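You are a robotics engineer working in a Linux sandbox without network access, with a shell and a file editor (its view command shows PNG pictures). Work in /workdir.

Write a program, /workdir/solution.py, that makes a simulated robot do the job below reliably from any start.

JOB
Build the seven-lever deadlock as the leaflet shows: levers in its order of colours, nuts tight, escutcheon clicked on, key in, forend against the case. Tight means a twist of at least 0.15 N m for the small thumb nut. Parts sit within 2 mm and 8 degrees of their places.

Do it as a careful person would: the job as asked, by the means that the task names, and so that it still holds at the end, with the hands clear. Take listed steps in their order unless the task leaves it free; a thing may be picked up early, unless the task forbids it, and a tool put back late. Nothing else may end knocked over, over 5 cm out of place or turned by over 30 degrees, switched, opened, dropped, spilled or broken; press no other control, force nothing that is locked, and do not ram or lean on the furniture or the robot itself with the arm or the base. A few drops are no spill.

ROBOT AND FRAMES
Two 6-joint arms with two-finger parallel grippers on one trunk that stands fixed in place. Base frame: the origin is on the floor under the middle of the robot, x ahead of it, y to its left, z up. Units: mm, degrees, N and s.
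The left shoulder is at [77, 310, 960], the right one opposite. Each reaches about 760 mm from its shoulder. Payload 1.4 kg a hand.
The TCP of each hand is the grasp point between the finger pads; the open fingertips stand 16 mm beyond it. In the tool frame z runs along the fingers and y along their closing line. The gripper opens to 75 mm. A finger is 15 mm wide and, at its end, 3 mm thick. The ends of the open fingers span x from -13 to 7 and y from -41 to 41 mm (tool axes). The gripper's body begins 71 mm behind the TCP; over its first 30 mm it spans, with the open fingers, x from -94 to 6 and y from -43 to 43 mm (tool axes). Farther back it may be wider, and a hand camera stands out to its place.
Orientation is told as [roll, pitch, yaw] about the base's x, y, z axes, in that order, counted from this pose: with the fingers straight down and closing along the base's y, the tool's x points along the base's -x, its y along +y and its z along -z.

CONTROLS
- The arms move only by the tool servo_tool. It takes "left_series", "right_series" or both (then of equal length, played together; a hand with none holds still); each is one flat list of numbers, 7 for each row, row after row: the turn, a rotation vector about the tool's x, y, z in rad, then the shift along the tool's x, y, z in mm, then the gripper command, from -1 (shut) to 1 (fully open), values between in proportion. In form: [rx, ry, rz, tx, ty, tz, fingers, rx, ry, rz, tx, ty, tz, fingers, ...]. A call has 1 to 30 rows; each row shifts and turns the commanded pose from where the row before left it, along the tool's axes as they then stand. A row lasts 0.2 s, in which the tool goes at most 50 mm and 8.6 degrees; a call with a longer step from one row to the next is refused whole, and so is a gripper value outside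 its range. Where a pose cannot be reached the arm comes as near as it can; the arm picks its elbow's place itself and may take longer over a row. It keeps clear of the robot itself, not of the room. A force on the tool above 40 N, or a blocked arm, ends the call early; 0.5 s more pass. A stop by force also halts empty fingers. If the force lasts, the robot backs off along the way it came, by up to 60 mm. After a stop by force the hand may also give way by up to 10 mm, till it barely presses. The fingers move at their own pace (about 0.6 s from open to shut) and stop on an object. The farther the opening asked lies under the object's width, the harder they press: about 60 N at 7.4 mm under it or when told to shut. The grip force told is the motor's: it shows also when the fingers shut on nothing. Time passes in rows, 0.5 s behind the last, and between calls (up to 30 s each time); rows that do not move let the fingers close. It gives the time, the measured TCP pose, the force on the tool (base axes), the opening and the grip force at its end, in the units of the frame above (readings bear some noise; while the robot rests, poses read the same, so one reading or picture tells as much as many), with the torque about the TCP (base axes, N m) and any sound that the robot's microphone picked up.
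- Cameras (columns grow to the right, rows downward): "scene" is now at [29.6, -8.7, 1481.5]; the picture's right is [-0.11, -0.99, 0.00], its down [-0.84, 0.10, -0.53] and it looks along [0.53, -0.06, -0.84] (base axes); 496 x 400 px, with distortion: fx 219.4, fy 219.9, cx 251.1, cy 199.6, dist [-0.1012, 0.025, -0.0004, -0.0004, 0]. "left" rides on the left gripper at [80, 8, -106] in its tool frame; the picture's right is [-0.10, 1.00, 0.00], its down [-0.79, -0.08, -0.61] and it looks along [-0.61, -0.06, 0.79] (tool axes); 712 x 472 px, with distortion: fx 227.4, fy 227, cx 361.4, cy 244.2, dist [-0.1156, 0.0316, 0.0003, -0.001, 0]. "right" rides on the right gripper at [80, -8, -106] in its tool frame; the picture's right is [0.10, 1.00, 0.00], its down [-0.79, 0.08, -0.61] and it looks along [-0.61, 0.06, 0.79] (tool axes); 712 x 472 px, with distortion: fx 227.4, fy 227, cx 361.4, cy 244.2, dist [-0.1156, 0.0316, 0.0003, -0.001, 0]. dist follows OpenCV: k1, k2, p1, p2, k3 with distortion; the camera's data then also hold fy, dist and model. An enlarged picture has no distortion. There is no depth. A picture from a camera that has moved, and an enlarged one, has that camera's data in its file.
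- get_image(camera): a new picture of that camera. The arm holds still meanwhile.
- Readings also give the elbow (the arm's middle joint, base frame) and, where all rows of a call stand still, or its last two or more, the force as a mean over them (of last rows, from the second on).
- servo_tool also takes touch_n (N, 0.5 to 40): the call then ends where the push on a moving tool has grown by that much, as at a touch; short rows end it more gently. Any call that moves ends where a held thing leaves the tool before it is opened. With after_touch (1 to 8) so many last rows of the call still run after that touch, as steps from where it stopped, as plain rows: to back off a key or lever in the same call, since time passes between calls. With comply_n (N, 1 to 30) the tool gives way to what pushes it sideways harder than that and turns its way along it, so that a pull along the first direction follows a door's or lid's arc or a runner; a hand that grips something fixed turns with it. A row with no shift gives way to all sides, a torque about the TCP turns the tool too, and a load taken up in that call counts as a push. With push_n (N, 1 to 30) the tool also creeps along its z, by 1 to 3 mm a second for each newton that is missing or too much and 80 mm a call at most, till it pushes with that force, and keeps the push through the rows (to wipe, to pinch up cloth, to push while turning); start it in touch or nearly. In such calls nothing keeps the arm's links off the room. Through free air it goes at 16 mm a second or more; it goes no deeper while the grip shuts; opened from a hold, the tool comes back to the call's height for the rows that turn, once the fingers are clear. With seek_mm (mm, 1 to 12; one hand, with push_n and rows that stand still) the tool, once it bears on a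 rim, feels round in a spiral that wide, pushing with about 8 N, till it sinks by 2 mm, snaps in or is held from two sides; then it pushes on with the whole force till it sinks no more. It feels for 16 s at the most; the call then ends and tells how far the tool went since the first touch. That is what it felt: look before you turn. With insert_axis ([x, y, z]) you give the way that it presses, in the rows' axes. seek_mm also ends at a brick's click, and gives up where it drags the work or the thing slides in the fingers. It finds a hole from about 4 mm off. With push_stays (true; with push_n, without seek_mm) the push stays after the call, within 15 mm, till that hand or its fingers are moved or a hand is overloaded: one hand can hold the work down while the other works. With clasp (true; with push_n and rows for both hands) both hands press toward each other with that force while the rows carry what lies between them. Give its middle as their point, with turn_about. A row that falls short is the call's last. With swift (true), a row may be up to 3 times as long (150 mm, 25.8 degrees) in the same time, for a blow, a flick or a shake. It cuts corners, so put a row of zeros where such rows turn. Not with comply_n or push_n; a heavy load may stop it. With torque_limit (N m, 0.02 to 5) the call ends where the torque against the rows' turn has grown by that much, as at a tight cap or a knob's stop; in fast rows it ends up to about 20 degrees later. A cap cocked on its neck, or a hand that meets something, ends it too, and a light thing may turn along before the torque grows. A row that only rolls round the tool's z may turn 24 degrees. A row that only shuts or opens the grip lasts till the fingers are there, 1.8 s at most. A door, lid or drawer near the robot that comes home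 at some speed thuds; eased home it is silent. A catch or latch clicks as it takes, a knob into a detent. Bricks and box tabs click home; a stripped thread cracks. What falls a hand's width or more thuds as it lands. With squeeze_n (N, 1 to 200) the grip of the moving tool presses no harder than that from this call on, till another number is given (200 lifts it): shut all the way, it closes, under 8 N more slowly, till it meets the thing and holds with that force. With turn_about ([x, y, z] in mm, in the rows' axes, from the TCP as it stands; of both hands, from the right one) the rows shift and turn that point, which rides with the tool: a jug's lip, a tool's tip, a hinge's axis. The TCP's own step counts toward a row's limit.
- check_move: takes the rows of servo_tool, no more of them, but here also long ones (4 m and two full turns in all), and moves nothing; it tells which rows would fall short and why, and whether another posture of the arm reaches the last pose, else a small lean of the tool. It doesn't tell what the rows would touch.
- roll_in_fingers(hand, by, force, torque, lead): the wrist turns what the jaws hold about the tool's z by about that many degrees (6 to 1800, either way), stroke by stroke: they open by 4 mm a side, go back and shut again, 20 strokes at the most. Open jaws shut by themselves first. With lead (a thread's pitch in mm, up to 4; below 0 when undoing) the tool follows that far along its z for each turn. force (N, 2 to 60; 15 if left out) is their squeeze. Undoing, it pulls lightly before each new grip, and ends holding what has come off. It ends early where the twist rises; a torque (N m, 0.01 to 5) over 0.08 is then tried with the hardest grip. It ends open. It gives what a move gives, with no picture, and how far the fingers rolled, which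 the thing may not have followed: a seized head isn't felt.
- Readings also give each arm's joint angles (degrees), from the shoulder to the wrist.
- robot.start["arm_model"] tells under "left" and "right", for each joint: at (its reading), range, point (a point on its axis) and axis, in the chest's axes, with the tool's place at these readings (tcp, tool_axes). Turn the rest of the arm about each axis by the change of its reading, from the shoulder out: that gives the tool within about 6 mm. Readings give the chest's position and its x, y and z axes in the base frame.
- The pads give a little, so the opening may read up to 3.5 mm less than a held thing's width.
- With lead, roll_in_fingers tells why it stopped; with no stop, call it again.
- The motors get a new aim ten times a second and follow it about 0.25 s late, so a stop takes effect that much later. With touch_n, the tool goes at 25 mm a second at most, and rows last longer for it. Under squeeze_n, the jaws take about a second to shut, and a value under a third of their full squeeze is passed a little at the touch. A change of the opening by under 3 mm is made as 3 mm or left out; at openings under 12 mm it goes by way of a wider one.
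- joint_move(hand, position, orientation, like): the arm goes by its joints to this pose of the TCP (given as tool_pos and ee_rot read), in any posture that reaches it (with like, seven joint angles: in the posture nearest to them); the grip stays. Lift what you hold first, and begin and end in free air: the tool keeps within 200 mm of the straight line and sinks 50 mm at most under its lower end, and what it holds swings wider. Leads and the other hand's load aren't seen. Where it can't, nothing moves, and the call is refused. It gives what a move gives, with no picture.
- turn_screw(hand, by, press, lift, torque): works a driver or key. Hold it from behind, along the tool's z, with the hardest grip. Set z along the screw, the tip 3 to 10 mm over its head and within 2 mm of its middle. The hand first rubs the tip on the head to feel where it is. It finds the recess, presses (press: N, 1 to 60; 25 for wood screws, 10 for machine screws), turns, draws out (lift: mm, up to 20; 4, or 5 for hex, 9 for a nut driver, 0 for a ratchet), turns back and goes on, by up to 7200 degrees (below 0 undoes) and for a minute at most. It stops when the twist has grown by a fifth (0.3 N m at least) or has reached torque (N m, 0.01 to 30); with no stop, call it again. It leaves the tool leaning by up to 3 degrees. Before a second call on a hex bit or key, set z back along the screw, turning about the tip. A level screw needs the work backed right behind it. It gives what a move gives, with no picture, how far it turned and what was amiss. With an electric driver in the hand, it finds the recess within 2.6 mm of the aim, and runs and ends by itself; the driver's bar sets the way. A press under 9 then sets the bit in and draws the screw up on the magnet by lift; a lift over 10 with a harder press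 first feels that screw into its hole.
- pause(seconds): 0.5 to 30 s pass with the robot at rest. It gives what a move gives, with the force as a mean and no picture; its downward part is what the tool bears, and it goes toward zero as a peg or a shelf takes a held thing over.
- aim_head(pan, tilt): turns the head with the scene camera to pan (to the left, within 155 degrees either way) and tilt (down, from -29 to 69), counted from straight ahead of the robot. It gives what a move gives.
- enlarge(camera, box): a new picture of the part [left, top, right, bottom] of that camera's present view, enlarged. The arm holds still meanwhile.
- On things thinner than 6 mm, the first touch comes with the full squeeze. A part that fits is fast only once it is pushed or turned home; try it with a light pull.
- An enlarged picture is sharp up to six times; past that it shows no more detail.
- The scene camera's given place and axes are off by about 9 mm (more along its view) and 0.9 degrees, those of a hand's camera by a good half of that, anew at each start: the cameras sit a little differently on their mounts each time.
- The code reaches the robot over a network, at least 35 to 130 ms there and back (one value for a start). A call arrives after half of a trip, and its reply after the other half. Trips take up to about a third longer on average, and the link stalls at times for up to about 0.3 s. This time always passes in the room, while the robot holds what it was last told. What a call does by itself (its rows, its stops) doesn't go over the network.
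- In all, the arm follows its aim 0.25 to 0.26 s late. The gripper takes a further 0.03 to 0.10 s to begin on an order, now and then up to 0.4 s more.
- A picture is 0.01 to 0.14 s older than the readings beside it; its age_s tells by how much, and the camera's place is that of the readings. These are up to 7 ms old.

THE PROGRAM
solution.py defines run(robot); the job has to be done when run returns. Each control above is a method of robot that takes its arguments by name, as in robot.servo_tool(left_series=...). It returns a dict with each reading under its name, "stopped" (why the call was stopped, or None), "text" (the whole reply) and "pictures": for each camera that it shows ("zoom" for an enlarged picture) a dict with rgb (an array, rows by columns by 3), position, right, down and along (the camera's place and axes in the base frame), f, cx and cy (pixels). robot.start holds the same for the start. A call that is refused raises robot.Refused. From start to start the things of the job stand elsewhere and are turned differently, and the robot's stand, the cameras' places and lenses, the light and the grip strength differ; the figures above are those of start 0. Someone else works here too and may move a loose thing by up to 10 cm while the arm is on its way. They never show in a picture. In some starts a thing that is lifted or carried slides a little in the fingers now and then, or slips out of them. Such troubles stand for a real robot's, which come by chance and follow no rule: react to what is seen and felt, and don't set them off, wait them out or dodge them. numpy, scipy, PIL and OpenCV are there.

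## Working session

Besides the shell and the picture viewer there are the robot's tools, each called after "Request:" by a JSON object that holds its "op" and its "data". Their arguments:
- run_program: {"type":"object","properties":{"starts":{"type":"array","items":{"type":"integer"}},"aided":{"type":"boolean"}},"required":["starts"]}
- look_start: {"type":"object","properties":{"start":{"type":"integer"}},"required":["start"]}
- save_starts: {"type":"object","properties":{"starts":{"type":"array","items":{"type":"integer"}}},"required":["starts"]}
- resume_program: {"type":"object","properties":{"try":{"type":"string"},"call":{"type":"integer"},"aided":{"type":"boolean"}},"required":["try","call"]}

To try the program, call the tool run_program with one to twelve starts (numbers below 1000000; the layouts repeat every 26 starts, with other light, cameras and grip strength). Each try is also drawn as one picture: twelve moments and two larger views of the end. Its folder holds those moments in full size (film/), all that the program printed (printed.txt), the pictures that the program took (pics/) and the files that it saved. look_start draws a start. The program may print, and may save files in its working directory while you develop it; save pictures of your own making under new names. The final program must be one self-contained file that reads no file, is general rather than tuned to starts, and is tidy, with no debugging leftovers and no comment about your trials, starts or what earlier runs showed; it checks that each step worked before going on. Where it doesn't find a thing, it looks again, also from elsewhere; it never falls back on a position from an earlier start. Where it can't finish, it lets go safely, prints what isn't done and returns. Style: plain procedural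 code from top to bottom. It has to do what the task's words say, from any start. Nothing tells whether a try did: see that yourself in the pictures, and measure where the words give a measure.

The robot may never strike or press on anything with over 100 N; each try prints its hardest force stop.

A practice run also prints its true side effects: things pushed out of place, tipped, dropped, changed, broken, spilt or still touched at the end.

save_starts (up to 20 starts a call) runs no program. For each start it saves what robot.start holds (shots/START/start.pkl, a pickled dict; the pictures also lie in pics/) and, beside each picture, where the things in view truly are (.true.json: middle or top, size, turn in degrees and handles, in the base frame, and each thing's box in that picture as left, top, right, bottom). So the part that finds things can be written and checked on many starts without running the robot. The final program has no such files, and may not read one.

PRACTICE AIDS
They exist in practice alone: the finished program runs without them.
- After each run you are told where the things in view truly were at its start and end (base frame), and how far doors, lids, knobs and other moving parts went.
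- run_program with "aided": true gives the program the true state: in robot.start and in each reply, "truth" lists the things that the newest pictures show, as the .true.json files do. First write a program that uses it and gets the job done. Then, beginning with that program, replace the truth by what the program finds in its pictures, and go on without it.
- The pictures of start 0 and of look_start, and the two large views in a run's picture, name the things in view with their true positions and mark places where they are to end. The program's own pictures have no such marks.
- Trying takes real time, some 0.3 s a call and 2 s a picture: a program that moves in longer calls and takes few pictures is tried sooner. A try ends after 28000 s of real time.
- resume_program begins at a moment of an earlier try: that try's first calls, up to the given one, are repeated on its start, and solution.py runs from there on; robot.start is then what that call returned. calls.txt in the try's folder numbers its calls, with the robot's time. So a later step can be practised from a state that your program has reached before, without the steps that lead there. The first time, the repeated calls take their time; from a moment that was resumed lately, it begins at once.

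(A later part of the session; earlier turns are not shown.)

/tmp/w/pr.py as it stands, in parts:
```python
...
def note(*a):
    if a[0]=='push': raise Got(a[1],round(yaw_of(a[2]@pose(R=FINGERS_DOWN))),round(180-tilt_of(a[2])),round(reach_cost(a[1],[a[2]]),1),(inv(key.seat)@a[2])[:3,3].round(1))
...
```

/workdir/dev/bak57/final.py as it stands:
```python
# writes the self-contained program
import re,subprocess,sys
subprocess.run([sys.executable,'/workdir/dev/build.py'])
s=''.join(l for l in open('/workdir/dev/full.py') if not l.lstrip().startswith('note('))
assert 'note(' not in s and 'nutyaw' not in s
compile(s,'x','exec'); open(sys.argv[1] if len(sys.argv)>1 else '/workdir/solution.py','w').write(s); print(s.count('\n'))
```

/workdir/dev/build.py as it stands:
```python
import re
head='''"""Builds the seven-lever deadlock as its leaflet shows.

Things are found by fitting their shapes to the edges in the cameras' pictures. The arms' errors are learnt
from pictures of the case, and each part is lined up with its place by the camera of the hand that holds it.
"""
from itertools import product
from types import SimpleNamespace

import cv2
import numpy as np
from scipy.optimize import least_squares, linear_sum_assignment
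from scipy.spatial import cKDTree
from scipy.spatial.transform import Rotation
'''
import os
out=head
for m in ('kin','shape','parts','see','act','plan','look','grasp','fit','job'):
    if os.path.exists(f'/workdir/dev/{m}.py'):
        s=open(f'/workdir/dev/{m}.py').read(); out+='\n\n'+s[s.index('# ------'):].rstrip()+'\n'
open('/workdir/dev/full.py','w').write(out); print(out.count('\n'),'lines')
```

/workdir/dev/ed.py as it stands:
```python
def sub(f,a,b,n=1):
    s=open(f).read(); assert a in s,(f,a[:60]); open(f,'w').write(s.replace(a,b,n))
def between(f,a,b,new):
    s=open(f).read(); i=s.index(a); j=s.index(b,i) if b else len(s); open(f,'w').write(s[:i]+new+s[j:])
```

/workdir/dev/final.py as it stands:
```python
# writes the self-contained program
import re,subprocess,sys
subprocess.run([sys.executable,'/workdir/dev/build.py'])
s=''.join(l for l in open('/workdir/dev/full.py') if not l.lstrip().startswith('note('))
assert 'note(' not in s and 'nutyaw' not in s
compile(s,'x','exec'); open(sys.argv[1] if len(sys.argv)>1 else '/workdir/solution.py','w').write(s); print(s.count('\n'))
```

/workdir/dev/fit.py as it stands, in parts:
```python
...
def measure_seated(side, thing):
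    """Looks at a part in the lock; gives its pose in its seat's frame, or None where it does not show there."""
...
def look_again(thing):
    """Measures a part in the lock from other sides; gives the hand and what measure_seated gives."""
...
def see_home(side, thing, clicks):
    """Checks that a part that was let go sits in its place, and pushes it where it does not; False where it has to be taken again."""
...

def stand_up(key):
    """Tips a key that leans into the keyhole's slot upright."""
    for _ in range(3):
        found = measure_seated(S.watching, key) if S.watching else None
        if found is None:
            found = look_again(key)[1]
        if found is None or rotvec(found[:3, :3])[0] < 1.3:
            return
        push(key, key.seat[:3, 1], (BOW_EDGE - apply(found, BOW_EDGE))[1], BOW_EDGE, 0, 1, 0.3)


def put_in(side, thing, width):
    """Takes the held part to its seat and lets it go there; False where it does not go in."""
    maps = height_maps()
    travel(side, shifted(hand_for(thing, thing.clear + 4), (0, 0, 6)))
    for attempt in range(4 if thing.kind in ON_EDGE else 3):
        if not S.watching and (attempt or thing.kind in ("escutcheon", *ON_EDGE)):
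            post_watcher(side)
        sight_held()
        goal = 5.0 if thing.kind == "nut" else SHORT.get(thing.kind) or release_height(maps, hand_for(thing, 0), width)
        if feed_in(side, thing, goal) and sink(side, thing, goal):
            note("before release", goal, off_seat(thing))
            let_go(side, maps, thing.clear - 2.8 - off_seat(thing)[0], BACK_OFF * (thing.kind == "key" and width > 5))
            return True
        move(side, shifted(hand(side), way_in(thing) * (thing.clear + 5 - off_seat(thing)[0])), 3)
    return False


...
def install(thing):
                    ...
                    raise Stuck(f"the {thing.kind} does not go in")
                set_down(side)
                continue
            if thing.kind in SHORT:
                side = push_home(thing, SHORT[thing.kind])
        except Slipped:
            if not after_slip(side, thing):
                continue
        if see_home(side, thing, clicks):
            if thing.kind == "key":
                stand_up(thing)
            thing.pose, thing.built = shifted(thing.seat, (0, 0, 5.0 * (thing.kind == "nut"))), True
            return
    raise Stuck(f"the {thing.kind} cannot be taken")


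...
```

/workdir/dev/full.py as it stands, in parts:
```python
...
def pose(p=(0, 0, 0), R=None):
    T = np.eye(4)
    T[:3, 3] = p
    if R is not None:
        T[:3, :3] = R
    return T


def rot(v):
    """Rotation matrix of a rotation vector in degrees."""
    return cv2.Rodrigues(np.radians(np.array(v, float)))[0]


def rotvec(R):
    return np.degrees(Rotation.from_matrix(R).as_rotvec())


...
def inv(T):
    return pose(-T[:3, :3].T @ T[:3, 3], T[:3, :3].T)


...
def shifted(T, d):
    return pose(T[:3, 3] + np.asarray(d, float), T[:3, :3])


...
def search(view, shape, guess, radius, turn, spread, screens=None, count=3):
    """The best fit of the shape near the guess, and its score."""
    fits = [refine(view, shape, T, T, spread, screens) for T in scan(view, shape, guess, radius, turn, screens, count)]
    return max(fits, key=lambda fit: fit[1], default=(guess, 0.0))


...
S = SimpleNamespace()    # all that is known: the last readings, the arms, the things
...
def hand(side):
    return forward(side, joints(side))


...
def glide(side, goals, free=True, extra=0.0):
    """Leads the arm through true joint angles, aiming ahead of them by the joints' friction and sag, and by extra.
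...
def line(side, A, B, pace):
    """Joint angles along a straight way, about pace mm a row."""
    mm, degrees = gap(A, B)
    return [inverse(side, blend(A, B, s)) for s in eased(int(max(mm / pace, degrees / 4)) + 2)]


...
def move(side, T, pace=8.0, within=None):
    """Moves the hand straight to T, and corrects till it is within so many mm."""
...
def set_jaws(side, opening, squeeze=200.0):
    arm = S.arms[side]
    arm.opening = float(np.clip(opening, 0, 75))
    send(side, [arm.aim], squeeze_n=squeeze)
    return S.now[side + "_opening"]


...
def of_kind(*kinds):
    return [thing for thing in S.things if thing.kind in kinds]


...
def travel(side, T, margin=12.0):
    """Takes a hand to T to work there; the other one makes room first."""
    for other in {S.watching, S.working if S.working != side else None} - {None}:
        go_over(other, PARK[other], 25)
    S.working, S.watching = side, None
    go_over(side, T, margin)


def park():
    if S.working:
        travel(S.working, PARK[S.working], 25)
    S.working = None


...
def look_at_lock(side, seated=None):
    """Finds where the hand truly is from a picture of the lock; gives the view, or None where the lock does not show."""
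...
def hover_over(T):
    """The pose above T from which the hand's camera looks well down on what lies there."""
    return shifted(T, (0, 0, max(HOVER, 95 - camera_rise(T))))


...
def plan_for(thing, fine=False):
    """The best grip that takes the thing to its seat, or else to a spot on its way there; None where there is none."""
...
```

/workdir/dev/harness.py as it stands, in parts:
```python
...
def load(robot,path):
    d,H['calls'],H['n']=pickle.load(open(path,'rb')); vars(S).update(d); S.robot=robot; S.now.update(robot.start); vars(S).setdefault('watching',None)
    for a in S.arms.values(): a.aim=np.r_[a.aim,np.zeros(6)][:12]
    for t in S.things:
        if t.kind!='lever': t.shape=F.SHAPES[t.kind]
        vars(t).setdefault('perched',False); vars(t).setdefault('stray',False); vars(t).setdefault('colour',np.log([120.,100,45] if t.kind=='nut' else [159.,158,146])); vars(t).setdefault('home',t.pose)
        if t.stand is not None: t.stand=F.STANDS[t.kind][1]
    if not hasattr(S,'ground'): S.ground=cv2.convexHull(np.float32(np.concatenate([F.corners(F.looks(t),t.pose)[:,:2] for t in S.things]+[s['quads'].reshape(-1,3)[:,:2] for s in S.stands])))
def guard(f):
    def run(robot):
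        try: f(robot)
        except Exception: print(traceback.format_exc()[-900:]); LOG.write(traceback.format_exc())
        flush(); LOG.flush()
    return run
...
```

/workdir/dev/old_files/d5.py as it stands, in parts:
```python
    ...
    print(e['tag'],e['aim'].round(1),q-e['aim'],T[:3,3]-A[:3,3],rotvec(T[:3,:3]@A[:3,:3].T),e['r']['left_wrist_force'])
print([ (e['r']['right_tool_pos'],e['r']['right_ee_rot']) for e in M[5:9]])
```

Request:
{"op": "resume_program", "data": {"try": "077_start140", "call": 665, "aided": true}}

```text
start 140: the program ran to its end; ended at 1637 s after 33 calls; force stops 0; side effects: none; picture: runs/081_start140/film.png
truly, at the start (base frame, mm): deadlock slide middle [630.0, -89.0, 751.0], turned -11.0 degrees; key guide middle [343.0, -339.0, 751.0], turned -175.0 degrees; deadlock lever middle [372.0, 134.0, 759.0], turned 170.0 degrees; deadlock lever middle [569.0, 229.0, 759.0], turned -152.0 degrees; deadlock lever middle [396.0, 247.0, 759.0], turned 169.0 degrees; deadlock lever middle [629.0, 130.0, 759.0], turned -147.0 degrees; deadlock lever middle [361.0, 77.0, 759.0], turned 165.0 degrees; deadlock lever middle [384.0, 190.0, 759.0], turned 169.0 degrees; deadlock lever middle [599.0, 179.0, 759.0], turned -147.0 degrees; deadlock cover middle [413.0, -200.0, 760.0], turned -89.0 degrees; deadlock key middle [638.0, -208.0, 781.0], turned -95.0 degrees; deadlock forend middle [637.0, -283.0, 763.0], turned -90.0 degrees; small thumb nut middle [542.0, -186.0, 745.0], turned -176.0 degrees; small thumb nut middle [439.0, -474.0, 745.0], turned 37.0 degrees; keyhole escutcheon middle [528.0, -267.0, 746.0], turned -78.0 degrees; latch plate middle [435.0, -661.0, 760.0], turned 3.0 degrees
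truly, at the end (base frame, mm): deadlock slide middle [545.0, -19.0, 776.0], turned -90.0 degrees; key guide middle [520.0, -1.0, 776.0], turned -87.0 degrees; deadlock lever middle [545.0, 4.0, 770.0], turned -89.0 degrees; deadlock lever middle [545.0, 4.0, 783.0], turned -90.0 degrees; deadlock lever middle [545.0, 4.0, 775.0], turned -89.0 degrees; deadlock lever middle [545.0, 4.0, 778.0], turned -89.0 degrees; deadlock lever middle [545.0, 4.0, 780.0], turned -89.0 degrees; deadlock lever middle [545.0, 4.0, 773.0], turned -89.0 degrees; deadlock lever middle [544.0, 4.0, 786.0], turned -91.0 degrees; deadlock cover middle [535.0, -5.0, 790.0], turned -91.0 degrees; deadlock key middle [524.0, -1.0, 800.0], turned -84.0 degrees; deadlock forend middle [637.0, -283.0, 763.0], turned -90.0 degrees; small thumb nut middle [519.0, -41.0, 798.0], turned 148.0 degrees; small thumb nut middle [518.0, 34.0, 798.0], turned 55.0 degrees; keyhole escutcheon middle [520.0, -1.0, 794.0], turned -91.0 degrees; latch plate middle [435.0, -661.0, 760.0], turned 3.0 degrees
```

```bash
cd /workdir/dev && cp bak79/fit.py fit.py && cat > e.py <<'EOF'
from ed import *
sub('fit.py','''def put_in(''','''def stand_up(key):
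    """Sets a key that leans into the keyhole's slot upright, with a light grip on its bow."""
    for _ in range(3):
        found = measure_seated(S.watching, key) if S.watching else look_again(key)[1]
        lean = 0.0 if found is None else rotvec(found[:3, :3])[0]
        plan = plan_for(key) if lean > 1.3 else None
        if plan is None:
            return
        side, T = plan.side, key.seat @ plan.grip.pose
        tipped = key.seat @ pose(R=rot((lean, 0, 0))) @ inv(key.seat)
        S.arms[side].opening = plan.opening
        travel(side, hover_over(T))
        if look_at_lock(side) and move(side, tipped @ T, 3, within=1.3):
            set_jaws(side, 0, 12)
            glide(side, line(side, hand(side), inv(tipped) @ hand(side), 0.5), free=False)
            note("stood up", lean, inv(T) @ hand(side), S.now[side + "_opening"], S.now[side + "_wrist_force"])
            set_jaws(side, plan.opening)
        move(side, hover_over(T), 4)


def put_in(''')
sub('fit.py','''        if see_home(side, thing, clicks):
''','''        if see_home(side, thing, clicks):
            if thing.kind == "key":
                stand_up(thing)
''')
EOF
python3 e.py && python3 build.py; cut -c1-170 ../runs/081_start140/log.txt | head -20
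```

```text
2550 lines
667 1536s v172 lock 0.43 [-0.2 0.1 0.3|-0.0 0.0 0.0]
667 1536s v172 seated key 0.64 0.64 [-0.3 0.4 0.2|2.4 0.6 0.0]
667 1536s v172 push right [493.5 -2.2 835.2|164.4 -44.4 34.9]
671 1552s v173 lock 0.60 [-1.5 1.1 0.3|0.3 0.1 0.7]
677 1574s v173 press [ 0.3 -0.   0. ] (-1.50 -2.00 0.50) [5.1 2.  1.9] 1
684 1591s v174 lock 0.51 [1.7 1.9 1.0|-0.2 0.3 0.0]
684 1591s v174 seated key 0.53 0.35 [-0.5 -0.1 0.3|2.2 1.0 2.1]
684 1591s v174 push right [493.3 -2.2 835.2|164.4 -44.4 34.9]
687 1602s v175 lock 0.59 [-1.7 0.9 0.8|0.2 0.1 0.7]
690 1612s v175 press [ 0.3 -0.   0. ] (-0.30 -0.20 1.00) [3.9 0.5 1.8] 1
697 1630s v176 lock 0.51 [2.0 1.8 0.8|-0.2 0.2 -0.1]
697 1630s v176 seated key 0.41 0.41 [-0.7 0.1 0.3|0.2 0.7 2.0]
```

Request:
{"op": "resume_program", "data": {"try": "077_start140", "call": 665, "aided": true}}

```text
start 140: the program ran to its end; ended at 1577 s after 15 calls; force stops 0; side effects: none; picture: runs/082_start140/film.png
truly, at the start (base frame, mm): deadlock slide middle [630.0, -89.0, 751.0], turned -11.0 degrees; key guide middle [343.0, -339.0, 751.0], turned -175.0 degrees; deadlock lever middle [372.0, 134.0, 759.0], turned 170.0 degrees; deadlock lever middle [569.0, 229.0, 759.0], turned -152.0 degrees; deadlock lever middle [396.0, 247.0, 759.0], turned 169.0 degrees; deadlock lever middle [629.0, 130.0, 759.0], turned -147.0 degrees; deadlock lever middle [361.0, 77.0, 759.0], turned 165.0 degrees; deadlock lever middle [384.0, 190.0, 759.0], turned 169.0 degrees; deadlock lever middle [599.0, 179.0, 759.0], turned -147.0 degrees; deadlock cover middle [413.0, -200.0, 760.0], turned -89.0 degrees; deadlock key middle [638.0, -208.0, 781.0], turned -95.0 degrees; deadlock forend middle [637.0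, -283.0, 763.0], turned -90.0 degrees; small thumb nut middle [542.0, -186.0, 745.0], turned -176.0 degrees; small thumb nut middle [439.0, -474.0, 745.0], turned 37.0 degrees; keyhole escutcheon middle [528.0, -267.0, 746.0], turned -78.0 degrees; latch plate middle [435.0, -661.0, 760.0], turned 3.0 degrees
truly, at the end (base frame, mm): deadlock slide middle [545.0, -19.0, 776.0], turned -90.0 degrees; key guide middle [520.0, -1.0, 776.0], turned -90.0 degrees; deadlock lever middle [545.0, 4.0, 770.0], turned -89.0 degrees; deadlock lever middle [545.0, 4.0, 783.0], turned -90.0 degrees; deadlock lever middle [545.0, 4.0, 775.0], turned -89.0 degrees; deadlock lever middle [545.0, 4.0, 778.0], turned -89.0 degrees; deadlock lever middle [545.0, 4.0, 780.0], turned -89.0 degrees; deadlock lever middle [545.0, 4.0, 773.0], turned -89.0 degrees; deadlock lever middle [544.0, 4.0, 786.0], turned -91.0 degrees; deadlock cover middle [535.0, -5.0, 790.0], turned -91.0 degrees; deadlock key middle [523.0, -1.0, 800.0], turned -90.0 degrees; deadlock forend middle [637.0, -283.0, 763.0], turned -90.0 degrees; small thumb nut middle [519.0, -41.0, 798.0], turned 148.0 degrees; small thumb nut middle [518.0, 34.0, 798.0], turned 55.0 degrees; keyhole escutcheon middle [520.0, -1.0, 794.0], turned -91.0 degrees; latch plate middle [435.0, -661.0, 760.0], turned 3.0 degrees
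```

```bash
cut -c1-170 /workdir/runs/082_start140/log.txt | head -30
```

```text
667 1536s v172 lock 0.43 [-0.2 0.1 0.3|-0.0 0.0 0.0]
667 1536s v172 seated key 0.64 0.64 [-0.3 0.4 0.2|2.4 0.6 0.0]
670 1544s v173 lock 0.55 [-0.8 1.2 1.1|-0.0 0.1 0.4]
674 1558s v173 stood up 2.40 [0.3 -1.3 0.2|0.5 -0.6 -0.1] 3.70 (-2.00 -1.30 0.70)
679 1570s v174 lock 0.46 [-2.0 4.1 2.9|0.3 0.4 0.2]
679 1570s v174 seated key 0.57 0.57 [0.3 -0.5 0.2|0.7 -0.3 -0.4]
```

```bash
cd /workdir/dev && cat > e.py <<'EOF'
from ed import *
sub('fit.py','''        found = measure_seated(S.watching, key) if S.watching else look_again(key)[1]
''','''        found = measure_seated(S.watching, key) if S.watching else None
        if found is None:
            found = look_again(key)[1]
''')
EOF
python3 e.py && python3 build.py; grep "CHECKPOINT key" ../runs/077_start14[1359]/log.txt
cat > /workdir/solution.py <<'EOF'
import sys,glob,re; sys.path.insert(0,'/workdir/dev')
from harness import *
def r(robot):
    best=[]
    for f in glob.glob('/workdir/runs/077_start*/log.txt'):
        m=re.search(r'^(\d+) (\d+)s .*CHECKPOINT key',open(f).read(),re.M); p=f[:-7]+f'cp_{m[1]}.pkl'
        best.append((np.linalg.norm(np.subtract(pickle.load(open(p,'rb'))[0]['now']['right_tool_pos'],robot.start['right_tool_pos']))+abs(int(m[2])-robot.start['time_s']),p))
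    load(robot,min(best)[1]); key=F.of_kind('key')[0]; key.built=False
    plan=F.plan_for(key); side=plan.side; T=key.seat@plan.grip.pose; tip=key.seat@F.pose(R=F.rot((4,0,0)))@F.inv(key.seat)
    F.set_jaws(side,22); F.move(side,T,3,within=1.3); F.set_jaws(side,0,12)
    F.glide(side,F.line(side,F.hand(side),tip@F.hand(side),.5),free=False); F.set_jaws(side,22); F.move(side,F.shifted(T,(0,0,30)),4)
    F.measure_seated(side,key); note('LEANED')
    F.stand_up(key); F.park()
run=guard(r)
EOF
```

```text
2552 lines
../runs/077_start141/log.txt:743 1917s v188 CHECKPOINT key real 2123
../runs/077_start143/log.txt:626 1536s v163 CHECKPOINT key real 1670
../runs/077_start145/log.txt:766 1874s v234 CHECKPOINT key real 2198
../runs/077_start149/log.txt:679 1629s v177 CHECKPOINT key real 1808
```

Request:
{"op": "resume_program", "data": {"try": "077_start143", "call": 626, "aided": true}}

```text
start 143: the program ran to its end; ended at 1575 s after 15 calls; force stops 0; side effects: none; picture: runs/083_start143/film.png
truly, at the start (base frame, mm): deadlock slide middle [325.0, -180.0, 751.0], turned 2.0 degrees; key guide middle [501.0, -45.0, 751.0], turned 162.0 degrees; deadlock lever middle [349.0, 211.0, 759.0], turned 179.0 degrees; deadlock lever middle [464.0, 364.0, 759.0], turned 176.0 degrees; deadlock lever middle [356.0, 327.0, 759.0], turned 178.0 degrees; deadlock lever middle [461.0, 248.0, 759.0], turned -179.0 degrees; deadlock lever middle [345.0, 153.0, 759.0], turned 174.0 degrees; deadlock lever middle [352.0, 269.0, 759.0], turned 178.0 degrees; deadlock lever middle [462.0, 306.0, 759.0], turned -179.0 degrees; deadlock cover middle [345.0, -63.0, 760.0], turned -92.0 degrees; deadlock key middle [648.0, -132.0, 781.0], turned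 -118.0 degrees; deadlock forend middle [698.0, -250.0, 763.0], turned -126.0 degrees; small thumb nut middle [421.0, -257.0, 745.0], turned 45.0 degrees; small thumb nut middle [534.0, -431.0, 745.0], turned 79.0 degrees; keyhole escutcheon middle [568.0, -233.0, 746.0], turned 176.0 degrees; cover rest middle [345.0, -63.0, 749.0], turned -92.0 degrees
truly, at the end (base frame, mm): deadlock slide middle [495.0, 31.0, 776.0], turned -90.0 degrees; key guide middle [470.0, 49.0, 776.0], turned -90.0 degrees; deadlock lever middle [495.0, 54.0, 770.0], turned -89.0 degrees; deadlock lever middle [495.0, 54.0, 783.0], turned -90.0 degrees; deadlock lever middle [495.0, 54.0, 775.0], turned -90.0 degrees; deadlock lever middle [495.0, 54.0, 786.0], turned -90.0 degrees; deadlock lever middle [495.0, 54.0, 780.0], turned -90.0 degrees; deadlock lever middle [495.0, 54.0, 773.0], turned -90.0 degrees; deadlock lever middle [495.0, 54.0, 778.0], turned -90.0 degrees; deadlock cover middle [485.0, 45.0, 790.0], turned -90.0 degrees; deadlock key middle [474.0, 49.0, 800.0], turned -90.0 degrees; deadlock forend middle [698.0, -250.0, 763.0], turned -126.0 degrees; small thumb nut middle [468.0, 84.0, 798.0], turned 79.0 degrees; small thumb nut middle [469.0, 9.0, 798.0], turned -90.0 degrees; keyhole escutcheon middle [470.0, 49.0, 794.0], turned -90.0 degrees; latch plate middle [385.0, -611.0, 760.0], turned 3.0 degrees
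```

Request:
{"op": "resume_program", "data": {"try": "077_start141", "call": 743, "aided": true}}

```text
start 141: the program ran to its end; ended at 1986 s after 26 calls; force stops 0; side effects: none; picture: runs/084_start141/film.png
truly, at the start (base frame, mm): deadlock slide middle [267.0, -150.0, 751.0], turned -170.0 degrees; key guide middle [239.0, -441.0, 751.0], turned -116.0 degrees; deadlock lever middle [196.0, 157.0, 759.0], turned 176.0 degrees; deadlock lever middle [400.0, 192.0, 759.0], turned -157.0 degrees; deadlock lever middle [208.0, 272.0, 759.0], turned 175.0 degrees; deadlock lever middle [451.0, 87.0, 759.0], turned -152.0 degrees; deadlock lever middle [190.0, 99.0, 759.0], turned 171.0 degrees; deadlock lever middle [202.0, 214.0, 759.0], turned 175.0 degrees; deadlock lever middle [426.0, 139.0, 759.0], turned -152.0 degrees; deadlock cover middle [362.0, -249.0, 760.0], turned -102.0 degrees; deadlock key middle [470.0, -228.0, 781.0], turned -80.0 degrees; deadlock forend middle [459.0, -403.0, 763.0], turned -104.0 degrees; small thumb nut middle [286.0, -374.0, 745.0], turned 47.0 degrees; small thumb nut middle [235.0, -362.0, 745.0], turned -161.0 degrees; keyhole escutcheon middle [484.0, -296.0, 746.0], turned 171.0 degrees; cover rest middle [362.0, -249.0, 749.0], turned -102.0 degrees
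truly, at the end (base frame, mm): deadlock slide middle [395.0, -69.0, 776.0], turned -90.0 degrees; key guide middle [370.0, -51.0, 776.0], turned -90.0 degrees; deadlock lever middle [395.0, -46.0, 770.0], turned -90.0 degrees; deadlock lever middle [395.0, -46.0, 783.0], turned -90.0 degrees; deadlock lever middle [395.0, -46.0, 775.0], turned -90.0 degrees; deadlock lever middle [395.0, -46.0, 786.0], turned -90.0 degrees; deadlock lever middle [395.0, -46.0, 780.0], turned -90.0 degrees; deadlock lever middle [395.0, -46.0, 773.0], turned -90.0 degrees; deadlock lever middle [395.0, -46.0, 778.0], turned -89.0 degrees; deadlock cover middle [385.0, -55.0, 790.0], turned -90.0 degrees; deadlock key middle [374.0, -52.0, 800.0], turned -91.0 degrees; deadlock forend middle [459.0, -403.0, 763.0], turned -104.0 degrees; small thumb nut middle [368.0, -16.0, 798.0], turned -49.0 degrees; small thumb nut middle [369.0, -91.0, 798.0], turned 88.0 degrees; keyhole escutcheon middle [370.0, -51.0, 794.0], turned -90.0 degrees; long lever rest middle [201.0, 190.0, 749.0], turned -94.0 degrees
```

Request:
{"op": "resume_program", "data": {"try": "077_start149", "call": 679, "aided": true}}

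```text
start 149: the program ran to its end; ended at 1667 s after 14 calls; force stops 0; side effects: none; picture: runs/085_start149/film.png
truly, at the start (base frame, mm): deadlock slide middle [651.0, -93.0, 751.0], turned -178.0 degrees; key guide middle [405.0, -66.0, 751.0], turned -180.0 degrees; deadlock lever middle [417.0, 167.0, 759.0], turned -157.0 degrees; deadlock lever middle [560.0, 249.0, 759.0], turned -161.0 degrees; deadlock lever middle [375.0, 275.0, 759.0], turned -158.0 degrees; deadlock lever middle [604.0, 141.0, 759.0], turned -156.0 degrees; deadlock lever middle [438.0, 113.0, 759.0], turned -162.0 degrees; deadlock lever middle [396.0, 221.0, 759.0], turned -158.0 degrees; deadlock lever middle [582.0, 195.0, 759.0], turned -156.0 degrees; deadlock cover middle [507.0, -119.0, 760.0], turned -88.0 degrees; deadlock key middle [660.0, -185.0, 781.0], turned -68.0 degrees; deadlock forend middle [723.0, -335.0, 763.0], turned -64.0 degrees; small thumb nut middle [423.0, -221.0, 745.0], turned -51.0 degrees; small thumb nut middle [472.0, -238.0, 745.0], turned -44.0 degrees; keyhole escutcheon middle [584.0, -239.0, 746.0], turned 116.0 degrees; long lever rest middle [407.0, 194.0, 749.0], turned -69.0 degrees
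truly, at the end (base frame, mm): deadlock slide middle [545.0, -19.0, 776.0], turned -90.0 degrees; key guide middle [520.0, -1.0, 776.0], turned -90.0 degrees; deadlock lever middle [546.0, 4.0, 770.0], turned -89.0 degrees; deadlock lever middle [545.0, 4.0, 783.0], turned -91.0 degrees; deadlock lever middle [546.0, 4.0, 775.0], turned -89.0 degrees; deadlock lever middle [546.0, 4.0, 778.0], turned -89.0 degrees; deadlock lever middle [546.0, 4.0, 780.0], turned -88.0 degrees; deadlock lever middle [546.0, 4.0, 773.0], turned -89.0 degrees; deadlock lever middle [545.0, 4.0, 786.0], turned -90.0 degrees; deadlock cover middle [536.0, -5.0, 790.0], turned -90.0 degrees; deadlock key middle [524.0, -1.0, 800.0], turned -89.0 degrees; deadlock forend middle [723.0, -335.0, 763.0], turned -64.0 degrees; small thumb nut middle [519.0, -41.0, 798.0], turned -45.0 degrees; small thumb nut middle [518.0, 34.0, 798.0], turned -43.0 degrees; keyhole escutcheon middle [521.0, -1.0, 794.0], turned -91.0 degrees; latch plate middle [435.0, -661.0, 760.0], turned 3.0 degrees
```

```bash
cd /workdir/runs; for d in 083* 084* 085*; do echo == $d; grep -v " lock " $d/log.txt | cut -c1-170 | head -20; done
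```

```text
== 083_start143
629 1550s v163 ! servo_tool None left hand out of reach, approached as far as the arm can: row 27 (row 27: the arm would meet the other arm; short by 4.0 mm and 1.0 degre
633 1558s v163 ! servo_tool None left hand out of reach, approached as far as the arm can: row 6 (row 6: the arm would meet the other arm; short by 4.0 mm and 1.0 degrees
635 1559s v164 seated key 0.54 0.54 [-0.6 0.6 0.0|-0.4 0.4 -0.4]
635 1559s v164 LEANED
637 1562s v165 seated key 0.54 0.54 [-0.4 0.7 -0.1|-0.1 0.3 -0.1]
== 084_start141
754 1943s v189 seated key 0.61 0.61 [0.4 -0.4 -0.3|0.3 -0.0 -0.6]
754 1943s v189 LEANED
756 1946s v190 seated key 0.61 0.61 [-0.2 0.4 0.3|2.0 0.5 0.0]
762 1964s v191 stood up 1.96 [2.3 0.1 2.8|0.7 -0.0 0.2] 4.40 (-4.80 -3.40 0.00)
768 1977s v192 seated key 0.54 0.54 [-0.1 0.2 -0.0|-0.2 -0.1 -0.4]
== 085_start149
689 1651s v178 seated key 0.59 0.59 [0.4 0.0 0.5|-0.3 -0.4 1.1]
689 1651s v178 LEANED
691 1654s v179 seated key 0.65 0.65 [-0.4 0.5 0.1|-0.3 0.7 -0.1]
```

```bash
cd /workdir; awk '$1>=757 && $1<=765' runs/084_start141/glide.txt | cut -c1-260; sed -n '/^75[6-9]\|^76[0-4]/p' runs/084_start141/log.txt | cut -c1-140; python3 dev/final.py; diff solution.py dev/final_079.py; cp solution.py dev/final_086.py
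```

```text
757 l 21 F q [-25.00  -3.00 107.00  75.00  90.00 -25.00] sag [-4.80  3.60  1.60  0.30  0.10  0.90] err [-0.27  0.41 -0.66 -0.21 -0.33 -0.09] lag [ 0.13 -0.79  0.34  0.46  0.51  0.35] mm [ 3.40  1.80  0.80] f [-1.00  0.00 -2.00]
758 r 2 F q [ 35.00  43.00  72.00  66.00  90.00  33.00] sag [-7.10  2.00  6.50 -0.10 -0.00  0.20] err [-0.15  0.06 -0.00 -0.11 -0.29 -0.36] lag [ 0.29 -0.44 -0.32  0.36  0.47  0.62] mm [ 0.50 -0.20 -0.40] f [-1.00 -0.00 -1.00]
760 r 13 F q [ 36.00  43.00  79.00  57.00  91.00  34.00] sag [-6.80  1.70  6.60 -0.00 -0.20  0.20] err [ 0.10  0.24 -0.30  0.31 -0.10  0.08] lag [ 0.04  0.14  0.62 -0.56  0.28  0.18] mm [-0.70  0.70 -0.30] f [-1.00 -1.00  1.00]
762 r 6 C q [ 36.00  45.00  77.00  59.00  91.00  34.00] sag [-6.80  1.70  6.60 -0.00 -0.20  0.20] err [ 0.24 -0.04 -0.08  0.18  0.40  0.16] lag [-0.38  0.42 -0.24  0.07 -0.58 -0.42] mm [-0.50  0.40  0.50] f [-5.00 -3.00  0.00]
764 r 11 F q [ 35.00  43.00  71.00  66.00  90.00  34.00] sag [-7.20  1.30  6.00 -0.00 -0.10  0.20] err [ 0.09  0.08 -0.47  0.25  0.15  0.02] lag [-0.23 -0.46  0.15  0.00 -0.33 -0.28] mm [ 0.80  0.90  1.30] f [-1.00 -0.00 -0.00]
756 1946s v190 lock 0.53 [0.0 -0.2 -0.1|-0.0 0.0 0.0]
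756 1946s v190 seated key 0.61 0.61 [-0.2 0.4 0.3|2.0 0.5 0.0]
759 1954s v191 lock 0.59 [-0.9 -1.4 0.3|-0.7 0.3 0.3]
762 1964s v191 stood up 1.96 [2.3 0.1 2.8|0.7 -0.0 0.2] 4.40 (-4.80 -3.40 0.00)
2552 lines
2520
2260,2280d2259
< def stand_up(key):
<     """Sets a key that leans into the keyhole's slot upright, with a light grip on its bow."""
<     for _ in range(3):
<         found = measure_seated(S.watching, key) if S.watching else None
<         if found is None:
<             found = look_again(key)[1]
<         lean = 0.0 if found is None else rotvec(found[:3, :3])[0]
<         plan = plan_for(key) if lean > 1.3 else None
<         if plan is None:
<             return
<         side, T = plan.side, key.seat @ plan.grip.pose
<         tipped = key.seat @ pose(R=rot((lean, 0, 0))) @ inv(key.seat)
<         S.arms[side].opening = plan.opening
<         travel(side, hover_over(T))
<         if look_at_lock(side) and move(side, tipped @ T, 3, within=1.3):
<             set_jaws(side, 0, 12)
<             glide(side, line(side, hand(side), inv(tipped) @ hand(side), 0.5), free=False)
<             set_jaws(side, plan.opening)
<         move(side, hover_over(T), 4)
< 
< 
2343,2344d2321
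<             if thing.kind == "key":
<                 stand_up(thing)
```

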